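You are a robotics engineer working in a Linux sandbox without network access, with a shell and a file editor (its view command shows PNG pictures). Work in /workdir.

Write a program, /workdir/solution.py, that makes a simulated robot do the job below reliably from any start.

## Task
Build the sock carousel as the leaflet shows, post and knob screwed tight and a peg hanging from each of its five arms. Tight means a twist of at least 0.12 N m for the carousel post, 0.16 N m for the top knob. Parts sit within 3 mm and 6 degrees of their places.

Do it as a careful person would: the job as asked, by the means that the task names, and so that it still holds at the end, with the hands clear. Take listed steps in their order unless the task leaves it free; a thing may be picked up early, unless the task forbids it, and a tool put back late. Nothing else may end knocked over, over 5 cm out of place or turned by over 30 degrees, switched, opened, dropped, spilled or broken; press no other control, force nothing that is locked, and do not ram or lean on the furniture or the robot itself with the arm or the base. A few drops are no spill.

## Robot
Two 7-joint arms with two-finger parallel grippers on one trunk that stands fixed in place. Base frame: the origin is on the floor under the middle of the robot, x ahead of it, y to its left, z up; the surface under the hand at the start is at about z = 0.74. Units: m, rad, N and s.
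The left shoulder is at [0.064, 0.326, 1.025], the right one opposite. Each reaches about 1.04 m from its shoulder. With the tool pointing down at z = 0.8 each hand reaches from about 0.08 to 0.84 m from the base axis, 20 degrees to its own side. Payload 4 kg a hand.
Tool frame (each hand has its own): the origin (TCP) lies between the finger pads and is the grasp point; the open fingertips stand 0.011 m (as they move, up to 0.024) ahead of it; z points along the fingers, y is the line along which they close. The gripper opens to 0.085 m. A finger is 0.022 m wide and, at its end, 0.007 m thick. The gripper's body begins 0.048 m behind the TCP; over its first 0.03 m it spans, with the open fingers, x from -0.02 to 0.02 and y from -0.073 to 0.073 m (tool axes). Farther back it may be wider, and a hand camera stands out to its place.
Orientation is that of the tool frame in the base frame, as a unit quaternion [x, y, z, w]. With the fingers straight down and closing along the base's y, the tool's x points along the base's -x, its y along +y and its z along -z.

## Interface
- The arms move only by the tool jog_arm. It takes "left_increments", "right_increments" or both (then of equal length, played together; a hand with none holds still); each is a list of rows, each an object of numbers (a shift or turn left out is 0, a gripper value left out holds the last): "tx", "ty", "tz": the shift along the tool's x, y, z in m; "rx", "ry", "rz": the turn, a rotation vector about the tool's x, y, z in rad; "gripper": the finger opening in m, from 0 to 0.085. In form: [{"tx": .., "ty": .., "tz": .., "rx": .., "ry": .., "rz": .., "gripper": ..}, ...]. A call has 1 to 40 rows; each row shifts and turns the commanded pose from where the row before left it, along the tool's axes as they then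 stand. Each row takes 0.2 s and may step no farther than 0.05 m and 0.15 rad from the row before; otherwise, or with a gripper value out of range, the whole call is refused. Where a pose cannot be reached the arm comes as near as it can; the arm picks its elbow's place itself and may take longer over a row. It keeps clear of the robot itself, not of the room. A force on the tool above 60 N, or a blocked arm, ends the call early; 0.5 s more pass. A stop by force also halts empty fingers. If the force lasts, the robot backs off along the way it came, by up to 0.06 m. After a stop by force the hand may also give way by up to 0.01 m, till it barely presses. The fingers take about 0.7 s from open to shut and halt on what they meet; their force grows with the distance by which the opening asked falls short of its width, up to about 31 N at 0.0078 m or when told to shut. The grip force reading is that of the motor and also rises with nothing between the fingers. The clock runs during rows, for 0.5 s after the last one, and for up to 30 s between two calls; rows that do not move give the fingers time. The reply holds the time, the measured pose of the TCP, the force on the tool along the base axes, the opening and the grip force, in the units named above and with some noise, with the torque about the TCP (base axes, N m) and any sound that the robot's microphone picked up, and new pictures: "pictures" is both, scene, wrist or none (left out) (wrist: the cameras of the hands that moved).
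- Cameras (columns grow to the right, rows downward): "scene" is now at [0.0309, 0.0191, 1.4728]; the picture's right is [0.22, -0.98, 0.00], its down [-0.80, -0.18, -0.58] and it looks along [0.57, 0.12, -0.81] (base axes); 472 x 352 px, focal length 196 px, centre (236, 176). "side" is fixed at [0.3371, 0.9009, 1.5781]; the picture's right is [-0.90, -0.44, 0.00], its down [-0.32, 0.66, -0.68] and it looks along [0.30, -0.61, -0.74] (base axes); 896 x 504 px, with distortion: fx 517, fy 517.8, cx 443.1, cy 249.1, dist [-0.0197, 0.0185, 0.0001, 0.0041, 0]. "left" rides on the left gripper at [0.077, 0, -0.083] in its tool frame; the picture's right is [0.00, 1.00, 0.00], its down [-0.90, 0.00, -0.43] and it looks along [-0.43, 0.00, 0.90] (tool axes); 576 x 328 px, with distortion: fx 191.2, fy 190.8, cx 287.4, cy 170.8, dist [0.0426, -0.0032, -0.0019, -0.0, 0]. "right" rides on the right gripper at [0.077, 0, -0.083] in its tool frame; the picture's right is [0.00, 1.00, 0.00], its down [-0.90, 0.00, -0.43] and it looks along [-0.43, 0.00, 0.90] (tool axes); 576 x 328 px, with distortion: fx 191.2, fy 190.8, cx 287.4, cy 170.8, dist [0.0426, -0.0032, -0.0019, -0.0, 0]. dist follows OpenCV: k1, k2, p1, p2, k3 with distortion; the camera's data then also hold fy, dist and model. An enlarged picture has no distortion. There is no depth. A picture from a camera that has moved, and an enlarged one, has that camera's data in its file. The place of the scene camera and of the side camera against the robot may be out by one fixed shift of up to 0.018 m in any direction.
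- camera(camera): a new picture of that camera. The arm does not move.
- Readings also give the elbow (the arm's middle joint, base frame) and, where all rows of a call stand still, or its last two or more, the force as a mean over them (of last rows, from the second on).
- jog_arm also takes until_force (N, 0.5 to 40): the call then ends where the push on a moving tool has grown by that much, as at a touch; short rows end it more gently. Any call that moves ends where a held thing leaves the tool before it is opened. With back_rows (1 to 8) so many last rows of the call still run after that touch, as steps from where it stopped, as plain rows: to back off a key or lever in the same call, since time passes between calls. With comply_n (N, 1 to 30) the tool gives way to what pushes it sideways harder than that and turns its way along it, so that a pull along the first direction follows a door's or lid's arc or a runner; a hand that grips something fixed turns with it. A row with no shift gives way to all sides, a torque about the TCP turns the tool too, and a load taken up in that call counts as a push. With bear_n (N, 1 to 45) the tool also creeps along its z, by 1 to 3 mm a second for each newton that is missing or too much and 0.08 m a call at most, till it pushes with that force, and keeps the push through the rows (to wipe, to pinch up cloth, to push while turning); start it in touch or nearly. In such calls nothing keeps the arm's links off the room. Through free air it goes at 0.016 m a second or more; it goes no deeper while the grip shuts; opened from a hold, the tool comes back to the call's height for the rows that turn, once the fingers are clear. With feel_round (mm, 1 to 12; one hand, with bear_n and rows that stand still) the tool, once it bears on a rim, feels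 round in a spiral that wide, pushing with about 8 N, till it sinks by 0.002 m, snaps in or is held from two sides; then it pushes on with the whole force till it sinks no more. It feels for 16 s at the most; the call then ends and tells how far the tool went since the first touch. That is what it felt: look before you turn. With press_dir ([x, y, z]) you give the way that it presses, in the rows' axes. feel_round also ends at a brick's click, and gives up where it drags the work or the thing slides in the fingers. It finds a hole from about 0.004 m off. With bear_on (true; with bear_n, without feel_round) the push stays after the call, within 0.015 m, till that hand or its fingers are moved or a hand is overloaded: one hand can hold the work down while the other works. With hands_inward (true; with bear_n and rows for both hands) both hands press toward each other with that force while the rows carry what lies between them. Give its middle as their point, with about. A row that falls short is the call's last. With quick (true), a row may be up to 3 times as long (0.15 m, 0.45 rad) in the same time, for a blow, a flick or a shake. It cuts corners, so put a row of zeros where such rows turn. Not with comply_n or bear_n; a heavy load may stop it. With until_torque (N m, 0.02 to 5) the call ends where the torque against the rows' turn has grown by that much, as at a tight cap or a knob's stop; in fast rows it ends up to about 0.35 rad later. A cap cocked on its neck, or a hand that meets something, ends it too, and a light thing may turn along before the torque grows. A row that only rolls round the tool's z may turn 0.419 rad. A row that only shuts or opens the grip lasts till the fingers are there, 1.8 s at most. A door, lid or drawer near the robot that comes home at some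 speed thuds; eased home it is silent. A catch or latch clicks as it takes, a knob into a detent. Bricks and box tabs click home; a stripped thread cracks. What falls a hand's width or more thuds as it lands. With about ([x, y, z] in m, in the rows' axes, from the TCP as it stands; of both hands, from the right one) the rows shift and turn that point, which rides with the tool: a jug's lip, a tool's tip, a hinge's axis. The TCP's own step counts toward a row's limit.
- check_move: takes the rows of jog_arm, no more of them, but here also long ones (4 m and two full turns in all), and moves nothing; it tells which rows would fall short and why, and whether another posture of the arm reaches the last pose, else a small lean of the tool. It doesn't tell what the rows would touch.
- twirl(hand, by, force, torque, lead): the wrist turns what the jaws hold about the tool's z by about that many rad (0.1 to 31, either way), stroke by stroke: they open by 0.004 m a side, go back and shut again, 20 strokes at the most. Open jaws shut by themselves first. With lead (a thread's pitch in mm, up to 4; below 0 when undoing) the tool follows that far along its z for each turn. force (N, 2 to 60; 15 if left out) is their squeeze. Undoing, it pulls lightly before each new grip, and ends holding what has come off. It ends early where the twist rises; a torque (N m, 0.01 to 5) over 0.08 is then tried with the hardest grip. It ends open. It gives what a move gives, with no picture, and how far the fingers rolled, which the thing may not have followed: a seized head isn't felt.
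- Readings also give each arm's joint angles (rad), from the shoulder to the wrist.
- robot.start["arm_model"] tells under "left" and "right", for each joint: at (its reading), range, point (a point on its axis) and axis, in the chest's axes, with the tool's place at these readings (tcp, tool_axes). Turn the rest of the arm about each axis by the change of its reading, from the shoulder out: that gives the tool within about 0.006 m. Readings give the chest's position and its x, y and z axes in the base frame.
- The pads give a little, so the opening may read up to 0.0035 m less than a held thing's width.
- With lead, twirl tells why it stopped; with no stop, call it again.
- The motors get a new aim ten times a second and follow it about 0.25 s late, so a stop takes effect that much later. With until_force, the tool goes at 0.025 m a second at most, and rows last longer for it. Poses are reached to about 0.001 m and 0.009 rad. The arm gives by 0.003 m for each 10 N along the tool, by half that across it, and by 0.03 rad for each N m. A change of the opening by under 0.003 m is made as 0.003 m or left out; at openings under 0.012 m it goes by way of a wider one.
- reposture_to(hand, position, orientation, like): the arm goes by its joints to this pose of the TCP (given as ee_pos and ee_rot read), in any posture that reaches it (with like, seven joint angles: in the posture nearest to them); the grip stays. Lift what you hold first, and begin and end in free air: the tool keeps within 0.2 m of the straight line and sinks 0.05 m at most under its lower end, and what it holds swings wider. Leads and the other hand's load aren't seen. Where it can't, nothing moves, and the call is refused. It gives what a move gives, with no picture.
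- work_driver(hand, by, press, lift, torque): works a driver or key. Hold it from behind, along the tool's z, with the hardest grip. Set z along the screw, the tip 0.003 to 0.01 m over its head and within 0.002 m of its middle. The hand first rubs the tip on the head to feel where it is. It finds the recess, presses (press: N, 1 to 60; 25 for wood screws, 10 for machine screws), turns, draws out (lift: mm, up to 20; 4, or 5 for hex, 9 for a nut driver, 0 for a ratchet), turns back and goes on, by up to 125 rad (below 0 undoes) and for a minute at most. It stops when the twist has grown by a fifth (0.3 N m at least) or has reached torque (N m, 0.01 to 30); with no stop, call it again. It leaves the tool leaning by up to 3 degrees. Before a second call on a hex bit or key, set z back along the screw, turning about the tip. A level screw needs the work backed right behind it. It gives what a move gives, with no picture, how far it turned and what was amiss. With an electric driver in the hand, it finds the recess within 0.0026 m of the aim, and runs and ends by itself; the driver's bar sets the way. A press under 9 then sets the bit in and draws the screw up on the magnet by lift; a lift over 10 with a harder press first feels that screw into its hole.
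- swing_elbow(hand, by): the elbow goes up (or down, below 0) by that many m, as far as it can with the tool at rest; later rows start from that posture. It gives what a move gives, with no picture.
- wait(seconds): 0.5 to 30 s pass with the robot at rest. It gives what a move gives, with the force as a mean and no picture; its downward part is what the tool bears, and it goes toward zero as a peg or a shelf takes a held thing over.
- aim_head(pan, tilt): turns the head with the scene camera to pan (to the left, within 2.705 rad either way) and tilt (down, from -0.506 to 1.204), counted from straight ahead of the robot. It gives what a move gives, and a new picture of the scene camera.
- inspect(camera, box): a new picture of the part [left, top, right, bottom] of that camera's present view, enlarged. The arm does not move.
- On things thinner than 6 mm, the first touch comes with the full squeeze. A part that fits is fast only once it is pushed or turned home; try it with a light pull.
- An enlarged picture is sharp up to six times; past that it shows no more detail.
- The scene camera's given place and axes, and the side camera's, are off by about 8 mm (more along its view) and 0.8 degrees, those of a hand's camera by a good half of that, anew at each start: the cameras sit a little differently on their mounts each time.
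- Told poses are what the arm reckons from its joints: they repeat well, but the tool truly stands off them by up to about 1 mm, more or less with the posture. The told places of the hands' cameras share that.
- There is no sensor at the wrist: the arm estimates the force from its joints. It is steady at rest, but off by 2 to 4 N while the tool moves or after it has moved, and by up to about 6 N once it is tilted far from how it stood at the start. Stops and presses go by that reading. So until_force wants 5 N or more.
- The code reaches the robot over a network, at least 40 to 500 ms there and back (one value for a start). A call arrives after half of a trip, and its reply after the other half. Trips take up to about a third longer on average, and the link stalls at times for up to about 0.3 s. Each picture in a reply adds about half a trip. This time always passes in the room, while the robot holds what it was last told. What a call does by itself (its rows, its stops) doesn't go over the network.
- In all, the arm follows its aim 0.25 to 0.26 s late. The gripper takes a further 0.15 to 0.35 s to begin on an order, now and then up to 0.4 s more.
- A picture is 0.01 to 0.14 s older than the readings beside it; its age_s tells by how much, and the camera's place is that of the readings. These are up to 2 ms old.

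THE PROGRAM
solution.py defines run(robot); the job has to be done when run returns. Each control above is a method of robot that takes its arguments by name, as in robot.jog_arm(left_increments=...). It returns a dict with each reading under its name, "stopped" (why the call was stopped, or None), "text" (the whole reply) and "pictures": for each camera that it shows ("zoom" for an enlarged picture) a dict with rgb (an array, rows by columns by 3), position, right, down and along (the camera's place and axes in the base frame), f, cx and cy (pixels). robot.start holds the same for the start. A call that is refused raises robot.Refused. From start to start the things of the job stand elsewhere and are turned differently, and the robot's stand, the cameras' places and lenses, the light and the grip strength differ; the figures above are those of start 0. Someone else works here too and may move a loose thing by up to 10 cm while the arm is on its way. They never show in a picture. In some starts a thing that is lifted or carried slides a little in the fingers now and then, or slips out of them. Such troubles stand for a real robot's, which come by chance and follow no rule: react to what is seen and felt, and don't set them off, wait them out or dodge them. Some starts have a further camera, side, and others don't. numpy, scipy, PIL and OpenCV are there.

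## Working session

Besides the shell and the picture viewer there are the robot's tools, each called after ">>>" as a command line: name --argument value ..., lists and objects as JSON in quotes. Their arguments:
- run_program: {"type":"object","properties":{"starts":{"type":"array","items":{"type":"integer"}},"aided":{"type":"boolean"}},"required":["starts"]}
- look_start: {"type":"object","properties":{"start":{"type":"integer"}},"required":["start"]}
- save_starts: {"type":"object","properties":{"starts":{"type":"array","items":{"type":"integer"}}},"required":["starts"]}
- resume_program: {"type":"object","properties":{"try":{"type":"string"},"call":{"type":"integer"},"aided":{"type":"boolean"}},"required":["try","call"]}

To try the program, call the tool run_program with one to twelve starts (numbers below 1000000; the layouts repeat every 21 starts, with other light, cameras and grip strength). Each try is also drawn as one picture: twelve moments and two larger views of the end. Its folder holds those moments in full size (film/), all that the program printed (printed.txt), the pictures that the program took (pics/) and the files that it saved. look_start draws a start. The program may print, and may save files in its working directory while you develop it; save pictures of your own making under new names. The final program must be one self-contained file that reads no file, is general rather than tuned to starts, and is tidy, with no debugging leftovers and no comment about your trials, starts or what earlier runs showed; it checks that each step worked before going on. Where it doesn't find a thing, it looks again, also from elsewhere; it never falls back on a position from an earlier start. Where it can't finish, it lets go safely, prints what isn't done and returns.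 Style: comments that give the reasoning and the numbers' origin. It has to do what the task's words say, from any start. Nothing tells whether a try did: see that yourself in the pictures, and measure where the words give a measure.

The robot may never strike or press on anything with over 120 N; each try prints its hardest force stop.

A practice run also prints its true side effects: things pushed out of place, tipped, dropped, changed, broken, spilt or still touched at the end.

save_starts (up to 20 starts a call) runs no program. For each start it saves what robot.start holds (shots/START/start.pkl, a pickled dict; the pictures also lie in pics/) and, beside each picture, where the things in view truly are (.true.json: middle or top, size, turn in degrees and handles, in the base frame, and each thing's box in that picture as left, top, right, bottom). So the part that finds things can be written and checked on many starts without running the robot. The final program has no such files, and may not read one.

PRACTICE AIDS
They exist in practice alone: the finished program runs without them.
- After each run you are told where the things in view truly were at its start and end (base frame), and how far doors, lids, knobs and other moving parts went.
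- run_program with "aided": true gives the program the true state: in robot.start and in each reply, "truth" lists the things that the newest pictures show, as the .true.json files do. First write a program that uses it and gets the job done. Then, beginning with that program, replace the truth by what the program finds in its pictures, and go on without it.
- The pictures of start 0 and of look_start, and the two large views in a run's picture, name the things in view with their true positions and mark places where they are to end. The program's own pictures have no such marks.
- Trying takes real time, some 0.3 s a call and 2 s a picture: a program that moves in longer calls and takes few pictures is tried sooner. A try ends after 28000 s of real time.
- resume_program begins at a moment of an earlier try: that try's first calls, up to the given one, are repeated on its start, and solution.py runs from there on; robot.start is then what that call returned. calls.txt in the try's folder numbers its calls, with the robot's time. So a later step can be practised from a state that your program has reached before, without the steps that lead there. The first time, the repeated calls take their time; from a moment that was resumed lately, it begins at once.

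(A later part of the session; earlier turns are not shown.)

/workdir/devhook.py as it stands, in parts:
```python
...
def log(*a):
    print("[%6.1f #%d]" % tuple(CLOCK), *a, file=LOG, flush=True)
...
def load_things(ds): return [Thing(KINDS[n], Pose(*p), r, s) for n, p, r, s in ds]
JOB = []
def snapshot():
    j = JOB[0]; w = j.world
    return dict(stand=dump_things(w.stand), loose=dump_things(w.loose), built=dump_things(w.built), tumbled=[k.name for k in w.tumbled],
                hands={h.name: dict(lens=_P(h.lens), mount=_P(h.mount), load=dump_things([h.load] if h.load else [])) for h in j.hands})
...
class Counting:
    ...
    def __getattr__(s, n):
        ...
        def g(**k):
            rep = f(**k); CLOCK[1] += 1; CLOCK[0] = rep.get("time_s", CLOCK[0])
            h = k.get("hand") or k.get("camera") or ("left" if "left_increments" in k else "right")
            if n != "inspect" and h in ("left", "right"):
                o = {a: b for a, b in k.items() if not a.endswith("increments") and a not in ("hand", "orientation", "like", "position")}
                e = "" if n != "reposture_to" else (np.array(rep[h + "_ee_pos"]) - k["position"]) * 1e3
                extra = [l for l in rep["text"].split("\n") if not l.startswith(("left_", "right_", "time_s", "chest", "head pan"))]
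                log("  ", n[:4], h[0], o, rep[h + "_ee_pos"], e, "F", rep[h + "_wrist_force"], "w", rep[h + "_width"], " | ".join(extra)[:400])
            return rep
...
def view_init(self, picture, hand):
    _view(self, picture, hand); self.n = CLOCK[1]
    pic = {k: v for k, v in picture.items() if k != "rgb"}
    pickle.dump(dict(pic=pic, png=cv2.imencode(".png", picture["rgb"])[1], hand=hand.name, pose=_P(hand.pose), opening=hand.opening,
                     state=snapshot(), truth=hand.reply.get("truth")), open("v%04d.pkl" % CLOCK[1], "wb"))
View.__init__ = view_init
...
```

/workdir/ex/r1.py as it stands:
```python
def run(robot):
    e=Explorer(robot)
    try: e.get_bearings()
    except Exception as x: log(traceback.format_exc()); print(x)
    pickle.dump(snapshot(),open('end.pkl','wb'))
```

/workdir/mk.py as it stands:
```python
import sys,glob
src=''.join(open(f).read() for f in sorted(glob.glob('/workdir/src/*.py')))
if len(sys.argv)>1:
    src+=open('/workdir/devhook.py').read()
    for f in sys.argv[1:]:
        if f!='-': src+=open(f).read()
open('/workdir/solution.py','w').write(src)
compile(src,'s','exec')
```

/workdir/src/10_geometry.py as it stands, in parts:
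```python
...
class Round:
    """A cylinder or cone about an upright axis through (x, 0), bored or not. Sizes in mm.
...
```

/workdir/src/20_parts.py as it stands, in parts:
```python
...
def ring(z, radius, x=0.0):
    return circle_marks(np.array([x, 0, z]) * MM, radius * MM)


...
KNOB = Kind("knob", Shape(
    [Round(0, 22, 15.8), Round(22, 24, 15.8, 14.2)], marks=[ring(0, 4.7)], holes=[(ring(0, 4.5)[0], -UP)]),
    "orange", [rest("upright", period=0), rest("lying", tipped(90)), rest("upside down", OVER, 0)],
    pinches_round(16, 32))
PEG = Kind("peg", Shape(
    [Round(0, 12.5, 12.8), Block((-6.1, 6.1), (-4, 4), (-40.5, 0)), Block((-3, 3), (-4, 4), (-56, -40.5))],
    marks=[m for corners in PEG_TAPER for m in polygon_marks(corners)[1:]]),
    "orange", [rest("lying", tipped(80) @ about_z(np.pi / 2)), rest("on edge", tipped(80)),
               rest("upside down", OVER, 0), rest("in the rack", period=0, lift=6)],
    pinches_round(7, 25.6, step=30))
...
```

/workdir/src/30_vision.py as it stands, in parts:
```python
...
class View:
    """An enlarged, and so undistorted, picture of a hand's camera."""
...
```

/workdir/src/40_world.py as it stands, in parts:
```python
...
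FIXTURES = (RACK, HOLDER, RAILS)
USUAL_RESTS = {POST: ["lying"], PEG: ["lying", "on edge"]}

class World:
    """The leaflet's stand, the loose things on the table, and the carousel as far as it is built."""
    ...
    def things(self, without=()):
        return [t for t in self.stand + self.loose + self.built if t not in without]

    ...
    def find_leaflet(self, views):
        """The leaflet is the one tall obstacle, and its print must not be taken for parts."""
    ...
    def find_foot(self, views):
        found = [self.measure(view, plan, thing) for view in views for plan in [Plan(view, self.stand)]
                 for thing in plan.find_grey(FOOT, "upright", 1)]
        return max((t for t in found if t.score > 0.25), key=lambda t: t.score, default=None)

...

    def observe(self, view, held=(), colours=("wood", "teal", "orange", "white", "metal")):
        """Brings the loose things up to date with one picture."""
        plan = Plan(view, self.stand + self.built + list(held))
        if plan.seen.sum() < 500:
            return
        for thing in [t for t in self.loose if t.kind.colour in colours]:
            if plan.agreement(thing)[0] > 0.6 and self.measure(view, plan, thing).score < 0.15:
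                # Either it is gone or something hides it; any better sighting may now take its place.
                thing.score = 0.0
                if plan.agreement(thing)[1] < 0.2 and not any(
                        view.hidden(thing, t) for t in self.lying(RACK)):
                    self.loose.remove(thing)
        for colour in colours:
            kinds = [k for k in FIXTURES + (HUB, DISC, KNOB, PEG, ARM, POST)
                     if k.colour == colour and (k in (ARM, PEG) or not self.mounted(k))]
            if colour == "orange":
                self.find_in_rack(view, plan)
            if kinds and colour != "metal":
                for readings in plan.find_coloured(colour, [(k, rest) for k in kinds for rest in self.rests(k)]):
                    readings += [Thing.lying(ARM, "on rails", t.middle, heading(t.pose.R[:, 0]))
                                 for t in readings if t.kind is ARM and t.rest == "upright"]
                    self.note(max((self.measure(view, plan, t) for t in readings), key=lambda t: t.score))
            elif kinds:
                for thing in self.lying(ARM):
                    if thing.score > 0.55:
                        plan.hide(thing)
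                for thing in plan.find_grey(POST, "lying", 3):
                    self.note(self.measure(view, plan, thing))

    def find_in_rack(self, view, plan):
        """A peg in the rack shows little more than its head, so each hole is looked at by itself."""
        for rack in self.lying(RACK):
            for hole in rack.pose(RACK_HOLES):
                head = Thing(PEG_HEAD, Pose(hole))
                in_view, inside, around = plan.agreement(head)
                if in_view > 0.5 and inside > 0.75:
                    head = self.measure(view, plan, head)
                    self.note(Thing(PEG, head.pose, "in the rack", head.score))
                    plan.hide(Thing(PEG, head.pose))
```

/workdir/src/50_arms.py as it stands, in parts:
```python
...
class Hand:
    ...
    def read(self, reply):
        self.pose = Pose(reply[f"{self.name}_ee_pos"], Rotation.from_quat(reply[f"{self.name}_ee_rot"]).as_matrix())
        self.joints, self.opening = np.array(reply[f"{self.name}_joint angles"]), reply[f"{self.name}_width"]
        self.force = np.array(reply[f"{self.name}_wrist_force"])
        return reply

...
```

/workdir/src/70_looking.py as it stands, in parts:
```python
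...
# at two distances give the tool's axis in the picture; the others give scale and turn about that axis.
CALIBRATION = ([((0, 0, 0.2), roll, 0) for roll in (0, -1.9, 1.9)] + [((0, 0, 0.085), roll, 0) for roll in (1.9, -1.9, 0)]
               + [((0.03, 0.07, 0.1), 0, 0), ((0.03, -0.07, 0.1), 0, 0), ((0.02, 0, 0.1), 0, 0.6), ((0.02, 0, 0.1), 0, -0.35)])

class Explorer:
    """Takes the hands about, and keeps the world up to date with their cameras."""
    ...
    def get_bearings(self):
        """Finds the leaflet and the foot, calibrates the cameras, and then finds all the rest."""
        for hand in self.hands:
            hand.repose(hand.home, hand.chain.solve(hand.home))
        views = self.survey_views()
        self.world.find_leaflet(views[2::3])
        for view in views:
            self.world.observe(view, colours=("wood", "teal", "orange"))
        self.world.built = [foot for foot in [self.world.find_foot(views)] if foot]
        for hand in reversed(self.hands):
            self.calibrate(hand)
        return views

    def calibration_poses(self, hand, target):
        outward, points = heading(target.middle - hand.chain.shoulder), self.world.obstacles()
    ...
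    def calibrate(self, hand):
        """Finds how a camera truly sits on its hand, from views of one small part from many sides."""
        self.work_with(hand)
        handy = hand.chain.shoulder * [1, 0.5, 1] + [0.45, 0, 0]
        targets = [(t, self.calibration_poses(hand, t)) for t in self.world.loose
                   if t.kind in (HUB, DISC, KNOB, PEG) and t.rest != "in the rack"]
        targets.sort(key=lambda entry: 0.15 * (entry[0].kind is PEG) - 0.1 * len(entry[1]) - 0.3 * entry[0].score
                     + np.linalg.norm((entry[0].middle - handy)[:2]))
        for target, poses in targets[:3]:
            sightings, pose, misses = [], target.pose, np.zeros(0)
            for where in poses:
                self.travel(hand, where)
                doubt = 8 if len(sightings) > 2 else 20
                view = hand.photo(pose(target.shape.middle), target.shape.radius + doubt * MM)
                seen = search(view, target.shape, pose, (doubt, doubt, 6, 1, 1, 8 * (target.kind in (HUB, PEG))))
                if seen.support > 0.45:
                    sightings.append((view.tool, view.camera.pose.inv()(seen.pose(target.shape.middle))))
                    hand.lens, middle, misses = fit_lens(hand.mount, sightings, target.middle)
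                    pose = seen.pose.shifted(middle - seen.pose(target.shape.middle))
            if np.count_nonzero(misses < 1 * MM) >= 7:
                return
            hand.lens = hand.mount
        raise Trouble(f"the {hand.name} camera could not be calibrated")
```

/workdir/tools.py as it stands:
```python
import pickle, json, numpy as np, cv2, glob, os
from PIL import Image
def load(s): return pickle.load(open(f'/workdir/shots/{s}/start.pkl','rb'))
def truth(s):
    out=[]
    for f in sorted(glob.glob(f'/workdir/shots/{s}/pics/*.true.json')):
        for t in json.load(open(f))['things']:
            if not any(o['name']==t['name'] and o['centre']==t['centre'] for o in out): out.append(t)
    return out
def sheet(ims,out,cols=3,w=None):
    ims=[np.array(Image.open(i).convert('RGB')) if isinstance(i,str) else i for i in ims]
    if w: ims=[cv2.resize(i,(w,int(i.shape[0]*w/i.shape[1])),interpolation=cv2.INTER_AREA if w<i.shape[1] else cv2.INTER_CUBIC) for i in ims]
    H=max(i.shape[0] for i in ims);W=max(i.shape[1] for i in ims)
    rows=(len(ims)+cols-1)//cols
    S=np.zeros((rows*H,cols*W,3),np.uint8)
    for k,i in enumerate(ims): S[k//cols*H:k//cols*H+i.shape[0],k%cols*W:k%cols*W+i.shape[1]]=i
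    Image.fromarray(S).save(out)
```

```bash
cd /workdir; cat runs/008_start2/log.txt; sed -n 1,3p ex/base.py >/dev/null; python3 -c "
import pickle,glob
d=pickle.load(open('runs/005_start2/000_stud_left.pkl','rb'));print(d['state']['text'])"
```

```text
[   9.0 #1]    repo l {} [0.4398, 0.4205, 1.1194] [-0.2  0.5 -0.6] F [-0.2, -1.5, -2.4] w 0.0852 
[  17.9 #2]    repo r {} [0.4401, -0.4197, 1.1203] [0.1 0.3 0.3] F [1.4, 0.1, 1.1] w 0.0852 
[  20.2 #3]    repo l {} [0.4699, 0.2696, 1.1203] [-0.1 -0.4  0.3] F [-1.2, 0.8, 1.7] w 0.0852 
[  20.2 #4] Traceback (most recent call last):
  File "solution.py", line 1420, in run
    try: e.get_bearings()
         ~~~~~~~~~~~~~~^^
  File "solution.py", line 1321, in get_bearings
    views = self.survey_views()
  File "solution.py", line 1314, in survey_views
    views.append(hand.zoom(np.tile(hand.frame_size, 2) * [0.195, 0, 0.805, 0.61]))
                 ~~~~~~~~~^^^^^^^^^^^^^^^^^^^^^^^^^^^^^^^^^^^^^^^^^^^^^^^^^^^^^^^
  File "solution.py", line 1044, in zoom
    reply = self.read(self.robot.inspect(camera=self.name, box=[int(b) for b in box]))
  File "solution.py", line 1379, in read
    CLOCK[0] = reply["time_s"]; self.reply = reply
               ~~~~~^^^^^^^^^^
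KeyError: 'time_s'

5.96 times; it has an f, cx and cy of its own
```

```bash
cd /workdir; python3 - <<'E'
p='/workdir/src/50_arms.py';s=open(p).read()
s=s.replace('''        reply = self.read(self.robot.inspect(camera=self.name, box=[int(b) for b in box]))
        return View(reply["pictures"]["zoom"], self)''','''        return View(self.robot.inspect(camera=self.name, box=[int(b) for b in box])["pictures"]["zoom"], self)''')
open(p,'w').write(s)
p='/workdir/devhook.py';s=open(p).read()
s=s.replace('''            h = k.get("hand")''','''            if "truth" in rep: TRUTH[:] = rep["truth"]
            h = k.get("hand")''').replace('truth=hand.reply.get("truth")','truth=list(TRUTH)').replace("JOB = []","JOB = []; TRUTH = []")
open(p,'w').write(s)
E
python3 mk.py ex/r1.py
```

```text
(no output)
```

>>> run_program --starts '[2]'

```text
start 2: the program ran to its end; ended at 184 s after 57 calls; force stops 0; side effects: none; picture: runs/009_start2/film.png
truly, at the start (base frame, m): iron foot middle [0.511, 0.019, 0.761], turned 92.0 degrees; carousel hub middle [0.546, -0.124, 0.752], turned 118.0 degrees; carousel arm middle [0.588, 0.189, 0.747], turned 33.0 degrees; hanging peg middle [0.665, -0.07, 0.749], turned 133.0 degrees; carousel arm middle [0.736, 0.106, 0.747], turned -89.0 degrees; hanging peg middle [0.774, -0.189, 0.749], turned 117.0 degrees; carousel arm middle [0.411, 0.161, 0.747], turned -144.0 degrees; hanging peg middle [0.807, -0.029, 0.749], turned -154.0 degrees; carousel arm middle [0.628, 0.353, 0.759], turned 102.0 degrees; hanging peg middle [0.485, -0.338, 0.749], turned -110.0 degrees; carousel arm middle [0.668, 0.361, 0.759], turned 102.0 degrees; hanging peg middle [0.382, -0.261, 0.749], turned -167.0 degrees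; locking disc middle [0.34, -0.056, 0.745], turned -7.0 degrees; carousel post middle [0.64, 0.022, 0.755], turned -107.0 degrees; top knob middle [0.712, 0.233, 0.752], turned -179.0 degrees; peg rack middle [0.6, -0.255, 0.771], turned -90.0 degrees
truly, at the end (base frame, m): iron foot middle [0.511, 0.019, 0.761], turned 92.0 degrees; carousel hub middle [0.546, -0.124, 0.752], turned 118.0 degrees; carousel arm middle [0.588, 0.189, 0.747], turned 33.0 degrees; hanging peg middle [0.665, -0.07, 0.749], turned 133.0 degrees; carousel arm middle [0.736, 0.106, 0.747], turned -89.0 degrees; hanging peg middle [0.774, -0.189, 0.749], turned 117.0 degrees; carousel arm middle [0.411, 0.161, 0.747], turned -144.0 degrees; hanging peg middle [0.807, -0.029, 0.749], turned -154.0 degrees; carousel arm middle [0.628, 0.353, 0.759], turned 102.0 degrees; hanging peg middle [0.485, -0.338, 0.749], turned -110.0 degrees; carousel arm middle [0.668, 0.361, 0.759], turned 102.0 degrees; hanging peg middle [0.382, -0.261, 0.749], turned -167.0 degrees; locking disc middle [0.34, -0.056, 0.745], turned -7.0 degrees; carousel post middle [0.64, 0.022, 0.755], turned -107.0 degrees; top knob middle [0.712, 0.233, 0.752], turned -179.0 degrees; arm rest middle [0.59, 0.332, 0.751], turned -78.0 degrees
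```

```bash
cd /workdir; cut -c1-220 runs/009_start2/log.txt
```

```text
[   9.0 #1]    repo l {} [0.4398, 0.4205, 1.1198] [-0.2  0.5 -0.2] F [0.0, -1.6, -1.9] w 0.0852 
[  17.9 #2]    repo r {} [0.44, -0.4197, 1.1196] [ 0.   0.3 -0.4] F [0.4, 0.4, 1.3] w 0.0852 
[  20.2 #3]    repo l {} [0.47, 0.2697, 1.1197] [ 0.  -0.3 -0.3] F [-1.1, 0.6, 1.5] w 0.0852 
[  22.7 #5]    repo l {} [0.5503, 0.2705, 1.12] [0.3 0.5 0. ] F [-1.7, 0.1, -0.7] w 0.0852 
[  25.0 #7]    repo l {} [0.6203, 0.2707, 1.1391] [ 0.3  0.7 -0.9] F [-2.1, -2.3, 2.1] w 0.0852 
[  28.0 #9]    repo l {} [0.4401, 0.4204, 1.1196] [ 0.1  0.4 -0.4] F [-0.1, -2.2, 1.9] w 0.0852 
[  30.4 #10]    repo r {} [0.4699, -0.2697, 1.1196] [-0.1  0.3 -0.4] F [0.2, 0.5, 0.6] w 0.0852 
[  32.7 #12]    repo r {} [0.5503, -0.2697, 1.1198] [ 0.3  0.3 -0.2] F [0.6, 0.6, 0.8] w 0.0852 
[  35.1 #14]    repo r {} [0.6204, -0.2698, 1.14] [0.4 0.2 0. ] F [2.1, -0.4, 0.7] w 0.0852 
[  46.0 #16]    repo r {} [0.5497, -0.1234, 0.9527] [-0.64 -0.25  0.25] F [2.1, 0.6, 1.1] w 0.0852 
[  46.0 #17] search v17 hub moved [-5.75  1.28 -7.61] [ 0.29  0.53 -0.2 ] support 0.86/463
[  53.4 #18]    repo r {} [0.5506, -0.1232, 0.9525] [ 0.26 -0.05  0.05] F [0.3, 0.8, 0.6] w 0.0852 
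[  53.4 #19] search v19 hub moved [ 3.66 -3.36 -1.76] [ 0.29 -0.77 -0.03] support 0.81/462
[  66.4 #20]    repo r {} [0.5507, -0.1231, 0.9526] [0.36 0.05 0.15] F [2.4, -0.3, 1.2] w 0.0852 
[  66.4 #21] search v21 hub moved [ 0.72  1.01 -0.76] [-0.69 -0.06  0.08] support 0.83/462
[  69.2 #22]    repo r {} [0.55, -0.1234, 0.8376] [-0.34 -0.25  0.15] F [0.7, -0.3, 2.6] w 0.0852 
[  69.2 #23] search v23 hub moved [-0.71  0.34 -0.18] [ 0.09 -0.05  0.07] support 0.93/462
[  82.2 #24]    repo r {} [0.5502, -0.1234, 0.8371] [-0.14 -0.25 -0.35] F [0.7, 1.6, -0.3] w 0.0852 
[  82.2 #25] search v25 hub moved [ 0.02 -0.32  0.05] [ 0.15  0.4  -0.04] support 0.94/462
[  89.7 #26]    repo r {} [0.5502, -0.1236, 0.8373] [-0.14 -0.45 -0.15] F [-0.9, 0.1, 0.7] w 0.0852 
[  89.7 #27] search v27 hub moved [ 0.08 -0.15  0.17] [-0.16  0.17 -0.01] support 0.98/463
[  92.2 #28]    repo r {} [0.4953, -0.0704, 0.8525] [-0.18 -0.07  0.05] F [1.8, -1.2, 1.8] w 0.0852 
[  92.2 #29] search v29 hub moved [ 0.1  -0.22  0.39] [-0.21 -0.33  0.03] support 0.98/463
[  92.2 #29] lens [-1.67  2.23 -7.73] [ 5.01  2.36 -2.16] point [ 546.13 -124.49  752.3 ] miss [0.59 0.2  0.42 0.1  0.1  0.05 0.15]
[  95.0 #30]    repo r {} [0.5497, -0.1999, 0.8528] [-0.22 -0.59  0.35] F [0.6, 0.9, 0.4] w 0.0852 
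[  95.0 #31] search v31 hub moved [ 0.18 -0.07 -0.63] [0.43 0.02 0.05] support 0.96/464
[  95.0 #31] lens [-1.64  2.08 -7.95] [ 5.1   3.14 -4.11] point [ 546.17 -124.51  752.3 ] miss [0.66 0.18 0.36 0.13 0.05 0.12 0.15 0.18]
[ 100.2 #32]    repo r {} [0.4832, -0.1518, 1.0698] [ 0.09 -0.27 -0.2 ] F [0.7, 0.4, 0.9] w 0.0852 
[ 105.1 #33]    repo r {} [0.4831, -0.152, 0.8235] [-0.01 -0.47 -0.19] F [2.6, 0.2, 2.4] w 0.0852 
[ 105.1 #34] search v34 hub moved [-0.01  0.27 -0.21] [-0.04 -0.03  0.18] support 0.89/459
[ 105.1 #34] lens [-1.64  2.19 -7.99] [ 5.09  2.73 -4.02] point [ 546.17 -124.49  752.34] miss [0.66 0.2  0.34 0.1  0.03 0.14 0.19 0.22 0.19]
[ 110.9 #35]    repo r {} [0.4829, -0.1521, 1.07] [-0.2 -0.1  0. ] F [0.7, 0.5, 1.0] w 0.0852 
[ 115.5 #36]    repo r {} [0.5649, -0.1169, 0.8528] [ 0.28  0.22 -0.45] F [1.1, 1.1, 2.0] w 0.0852 
[ 115.5 #37] search v37 hub moved [0.74 0.15 0.18] [-0.11 -0.05  0.01] support 0.93/471
[ 115.5 #37] lens [-1.76  2.14 -7.74] [ 5.41  2.89 -4.08] point [ 546.2  -124.48  752.09] miss [0.71 0.16 0.31 0.14 0.03 0.2  0.14 0.2  0.24 0.34]
[ 120.9 #38]    repo r {} [0.44, -0.4199, 1.1198] [ 0.   0.1 -0.2] F [1.3, -0.5, 1.8] w 0.0852 
[ 125.0 #39]    repo l {} [0.7119, 0.2298, 0.9523] [ 0.16 -0.33  0.3 ] F [-1.8, -1.6, 1.4] w 0.0852 
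[ 125.0 #40] search v40 knob moved [-2.81 -0.36 -7.51] [ 0.75  0.8  -0.  ] support 0.84/187
[ 132.5 #41]    repo l {} [0.7118, 0.2303, 0.9525] [0.06 0.17 0.5 ] F [-2.1, -1.1, 0.4] w 0.0852 
[ 132.5 #42] search v42 knob moved [1.31 5.96 0.48] [ 0.71 -0.44  0.  ] support 0.65/187
[ 145.4 #43]    repo l {} [0.7115, 0.2299, 0.9522] [-0.24 -0.23  0.2 ] F [-1.1, -1.5, -0.5] w 0.0852 
[ 145.4 #44] search v44 knob moved [-0.54  0.62  0.43] [-0.35 -0.83  0.  ] support 0.77/188
[ 148.2 #45]    repo l {} [0.7119, 0.2302, 0.8365] [ 0.16  0.07 -0.5 ] F [-2.2, -1.6, 1.5] w 0.0852 
[ 148.2 #46] search v46 knob moved [ 0.2  -1.75 -4.2 ] [0.85 0.01 0.  ] support 0.73/188
[ 161.1 #47]    repo l {} [0.7119, 0.2301, 0.8368] [ 0.16 -0.03 -0.2 ] F [0.0, -1.5, 1.4] w 0.0852 
[ 161.1 #48] search v48 knob moved [ 0.25 -0.16 -1.4 ] [-0.49 -0.5   0.  ] support 0.81/187
[ 168.5 #49]    repo l {} [0.7117, 0.2304, 0.8367] [-0.04  0.27 -0.3 ] F [-2.0, -1.4, 1.1] w 0.0852 
[ 168.5 #50] search v50 knob moved [-0.05 -0.39 -0.6 ] [-0.38  0.29 -0.  ] support 0.75/187
[ 171.6 #51]    repo l {} [0.6931, 0.303, 0.8521] [ 0.42 -0.87  0.1 ] F [-0.2, -1.5, 0.3] w 0.0852 
[ 171.6 #52] search v52 knob moved [-0.4  -0.27 -0.36] [-1.12  0.53  0.  ] support 0.80/187
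[ 171.6 #52] lens [ 2.12 -2.06 -7.46] [ 2.85 -1.95 -3.66] point [712.39 232.14 751.86] miss [0.09 0.37 0.43 0.12 0.19 0.23 0.07]
[ 175.0 #53]    repo l {} [0.6715, 0.1656, 0.8526] [0.   0.12 0.6 ] F [-1.0, -1.0, 1.5] w 0.0852 
[ 175.0 #54] search v54 knob moved [-0.21 -0.66  0.2 ] [-0.2   0.11 -0.  ] support 0.82/188
[ 175.0 #54] lens [ 2.4  -2.19 -7.86] [ 2.36 -1.64 -3.29] point [712.39 232.09 751.86] miss [0.07 0.42 0.5  0.12 0.22 0.16 0.11 0.35]
[ 179.3 #55]    repo l {} [0.6396, 0.2409, 1.0705] [-0.01 -0.28  0.5 ] F [-2.4, 1.4, -0.8] w 0.0852 
[ 183.3 #56]    repo l {} [0.6393, 0.2414, 0.8235] [-0.31  0.22  0.26] F [-1.3, -2.1, 2.0] w 0.0852 
[ 183.3 #57] search v57 knob moved [-1.94 -1.89  2.82] [ 0.47 -0.19  0.  ] support 0.77/186
[ 183.3 #57] lens [ 2.41 -2.29 -6.85] [ 2.21 -1.28 -3.35] point [712.36 232.07 750.97] miss [0.07 0.44 0.5  0.1  0.28 0.21 0.06 0.34 2.17]
```

View /workdir/v/a.png

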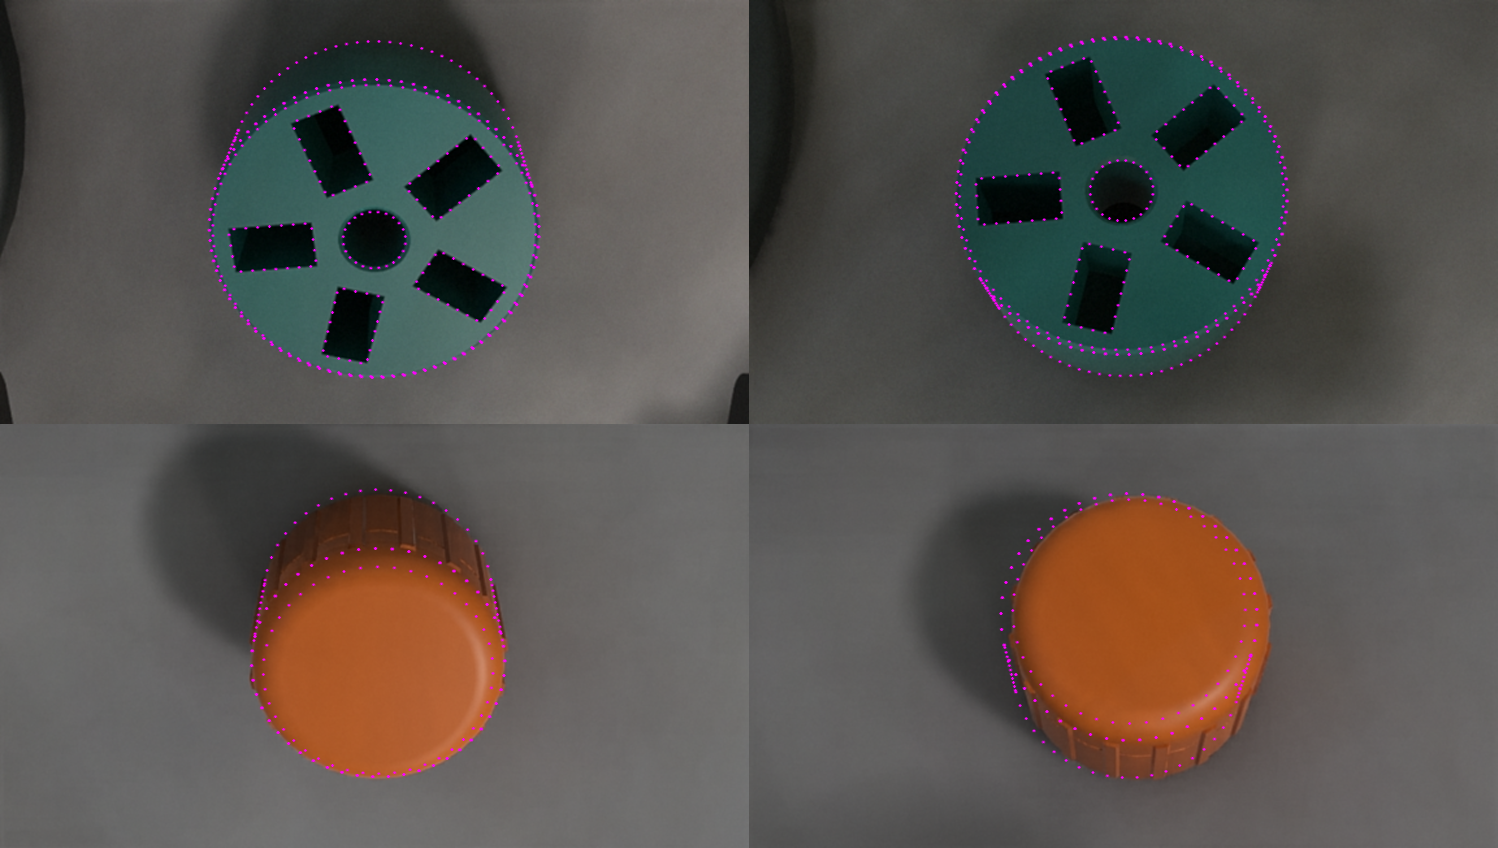

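```bash
cd /workdir; python3 - <<'E'
from tools import *
ims=[pickle.load(open(f,'rb'))['pic']['rgb'] for f in ['runs/006_start2/014_knob_side.pkl','runs/006_start2/015_knob_under.pkl','runs/006_start2/013_held.pkl','runs/005_start2/034_peg.pkl','runs/005_start2/035_peg.pkl','runs/005_start2/037_disc.pkl','runs/006_start2/021_post_end1.pkl','runs/006_start2/022_post_end2.pkl','runs/006_start2/010_arm_end1.pkl']]
sheet(ims,'v/a.png',3)
E
```

```text
(no output)
```

View /workdir/v/a.png

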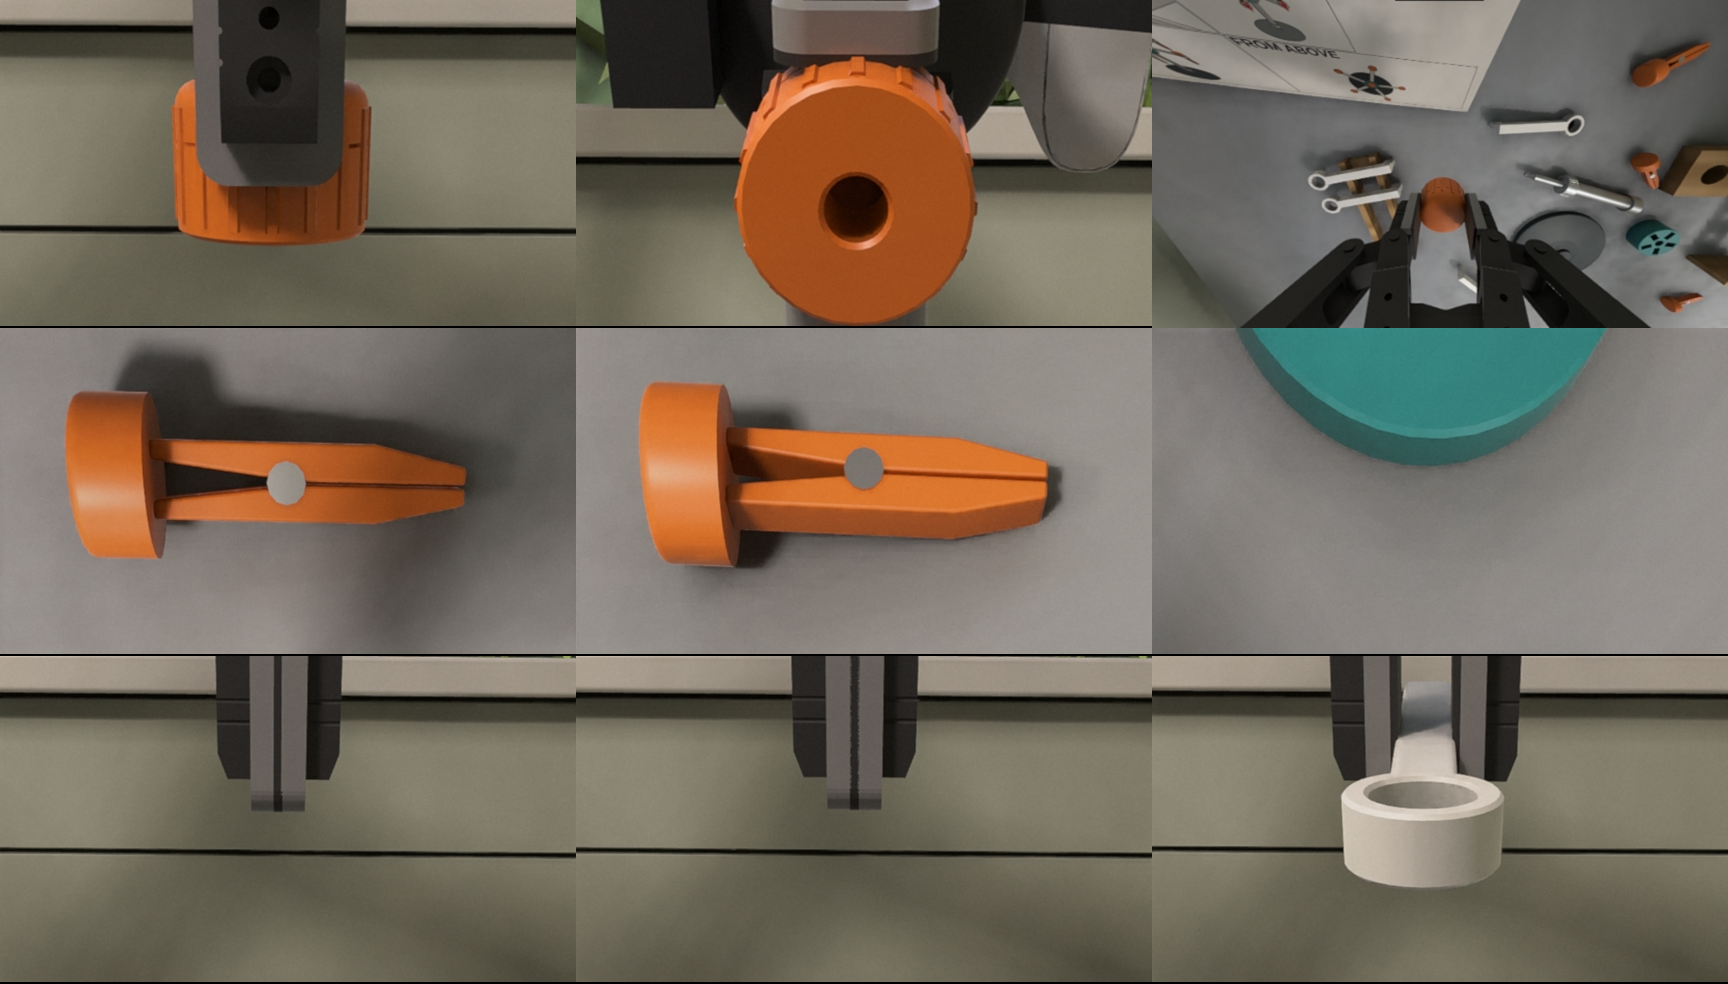

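```bash
cd /workdir; tail -12 runs/006_start2/printed.txt | cut -c1-200; sed -n '/def run/,$p' runs/006_start2/solution.py | tail -28
```

```text
grip left 0.08 0.0799 0.0 None
mv left [ 0.546  -0.124   0.7672] err mm [ 0.1  0.4 -0.2] deg 0.21 None F [-1.9, 0.2, -0.4] T [0.03, -0.33, 0.13] w 0.0799 t 266.2
grip left 0 0.0581 35.8 None
mv left [ 0.546  -0.124   0.9172] err mm [-0.6  0.3  0.7] deg 0.17 None F [-1.3, -1.4, -0.7] T [0.22, -0.16, 0.16] w 0.0581 t 270.5
mv left [ 0.546  -0.124   0.7682] err mm [ 0.4  0.1 -0.3] deg 0.13 None F [-2.4, -0.5, -1.0] T [-0.01, -0.37, 0.22] w 0.0581 t 311.0
grip left 0.08 0.0809 0.1 None
grip left 0.045 0.0449 0.1 None
mv left [0.64   0.022  0.7689] err mm [ 4.4 -3.  17.4] deg 1.03 None F [-1.2, -0.5, 19.8] T [-0.01, -0.19, 0.01] w 0.0451 t 323.9
grip left 0 0.0149 29.4 None
mv left [0.64   0.022  0.9189] err mm [  0.7   0.3 -82.4] deg 0.12 stopped in row 2 (left hand): the held thing left the tool; the commanded pose is now the measured one F [-1.8, 0.9, 0.9] T [-0.29, -
mv left [0.64   0.022  0.7699] err mm [10.8 -2.5 21.7] deg 1.76 None F [4.2, -2.8, 23.8] T [0.15, -0.49, 0.05] w 0.0 t 383.3
grip left 0.045 0.0456 0.0 None
    # gripper from the side
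    show=np.array([0.5,0.08,1.08]); Rr=Rz(1.57)@Ry(-1.57)@OUT
    def view(P,size,tag,dist=0.2,ang=0.1,R=Rr): b.look('right',P,R,dist,ang,size,tag,rp=True)
    b.rp(h,show,tool(0))
    view(show+[0,0,0.07],0.12,'grip0',0.27)
    for w in (0.085,0.03,0.012):
        b.grip(h,w); b.cam(h,'own%d'%(w*1e3))
    b.rp(h,show,tool(1.57)); 
    for w in (0.085,0.03,0.012):
        b.grip(h,w); b.zoom_at('right',show+[0,0,0.03],0.07,'grip%d'%(w*1e3))
    view(show,0.02,'x',0.3)
    def pick(P,yaw,w,ztip,opening,tilt=0,az=0):
        R=tool(yaw,tilt,az); P=np.array([P[0],P[1],ztip])-R[:,2]*tip(w)
        b.grip(h,opening); b.rp(h,P+[0,0,0.15],R); b.rp(h,P+[0,0,0.04],R); b.mv(h,P,step=0.02,show=True); b.grip(h,0); b.mv(h,P+[0,0,0.15],show=True); b.cam(h,'held')
        return P,R
    def back(P,R,opening):
        b.rp(h,P+[0,0,0.15],R); b.mv(h,P+[0,0,0.001],step=0.02,show=True); b.grip(h,opening); b.mv(h,P+[0,0,0.15])
    for nm,P,yaw,w,zt,op,size in [('arm',[0.411,0.161],np.radians(36),0.012,0.746,0.035,0.042),('knob',[0.712,0.233],0,0.032,0.750,0.055,0.02),('hub',[0.546,-0.124],-0.9,0.058,0.748,0.08,0.035),('post',[0.64,0.022],np.radians(-17),0.02,0.745,0.045,0.06)]:
        b.rp('right',[0.45,-0.4,1.12],tool(0),0.4)
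        P,R=pick(P,yaw,w,zt,op)
        b.rp(h,show,tool(0)); C=show-[0,0,0.02]
        view(C,size,nm+'_side',0.2)
        if nm in('arm','post'):
            b.rp(h,show,tool(1.57)); b.zoom_at('right',C+[0,-0.03,0],0.03,nm+'_end1')
            b.rp(h,show,tool(-1.57)); b.zoom_at('right',C+[0,-0.03,0],0.03,nm+'_end2')
        b.rp(h,show,tool(0,1.3,-1.57)); b.zoom_at('right',show+[0,-0.02,0],size,nm+'_under')
        b.rp(h,show,tool(0)); b.rp('right',[0.45,-0.4,1.12],tool(0),0.4)
        back(P,R,op)
```

```bash
cd /workdir; python3 - <<'E'
p='/workdir/src/20_parts.py';s=open(p).read()
s=s.replace("[Round(0, 22, 15.8), Round(22, 24, 15.8, 14.2)], marks=[ring(0, 4.7)]","[Round(0, 24, 15.8, fillet=4)], marks=[ring(0, 4.7)]")
open(p,'w').write(s)
p='/workdir/src/70_looking.py';s=open(p).read()
s=s.replace('''CALIBRATION = ([((0, 0, 0.2), roll, 0) for roll in (0, -1.9, 1.9)] + [((0, 0, 0.085), roll, 0) for roll in (1.9, -1.9, 0)]
               + [((0.03, 0.07, 0.1), 0, 0), ((0.03, -0.07, 0.1), 0, 0), ((0.02, 0, 0.1), 0, 0.6), ((0.02, 0, 0.1), 0, -0.35)])''',
'''CALIBRATION = [((0, 0, 0.19), -1.7, 0), ((0, 0, 0.085), -1.7, 0), ((0, 0, 0.085), 0, 0), ((0, 0, 0.085), 1.7, 0),
               ((0, 0, 0.19), 1.7, 0), ((0, 0, 0.19), 0, 0), ((0.03, 0.07, 0.1), 0, 0), ((0.03, -0.07, 0.1), 0, 0),
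               ((0.02, 0, 0.11), 0, 0.4), ((0.05, 0, 0.11), 0, -0.3)]''')
s=s.replace('''0.15 * (entry[0].kind is PEG)''','''0.15 * (entry[0].kind in (KNOB, PEG))''')
s=s.replace('''        for hand in reversed(self.hands):
            self.calibrate(hand)
        return views
''','''        for hand in reversed(self.hands):
            self.calibrate(hand)
        self.world = self.planner.world = World()
        self.world.take_stock(views)
''')
s=s.replace('''        self.world.find_leaflet(views[2::3])
        for view in views:
            self.world.observe(view, colours=("wood", "teal", "orange"))
        self.world.built = [foot for foot in [self.world.find_foot(views)] if foot]
''','''        self.world.take_stock(views, ("wood", "teal", "orange"))
''')
open(p,'w').write(s)
p='/workdir/src/40_world.py';s=open(p).read()
s=s.replace('''    def find_in_rack(''','''    def take_stock(self, views, colours=COLOURS):
        """Finds everything in the views of a survey: first what hides or resembles other things."""
        if not self.stand:
            self.find_leaflet(views[2::3])
        if not self.built:
            self.built = [foot for foot in [self.find_foot(views)] if foot]
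        for some in (colours[:1], colours[1:]):
            for view in views:
                self.observe(view, colours=some)

    def find_in_rack(''')
s=s.replace('''colours=("wood", "teal", "orange", "white", "metal")''','colours=COLOURS').replace('''USUAL_RESTS =''','''COLOURS = ("wood", "teal", "orange", "white", "metal")
USUAL_RESTS =''')
open(p,'w').write(s)
E
cat > ex/r1.py <<'E'
def run(robot):
    e=Explorer(robot)
    try: e.get_bearings()
    except Exception as x: log(traceback.format_exc()); print(x)
    pickle.dump(snapshot(),open('end.pkl','wb'))
E
python3 mk.py ex/r1.py
```

```text
(no output)
```

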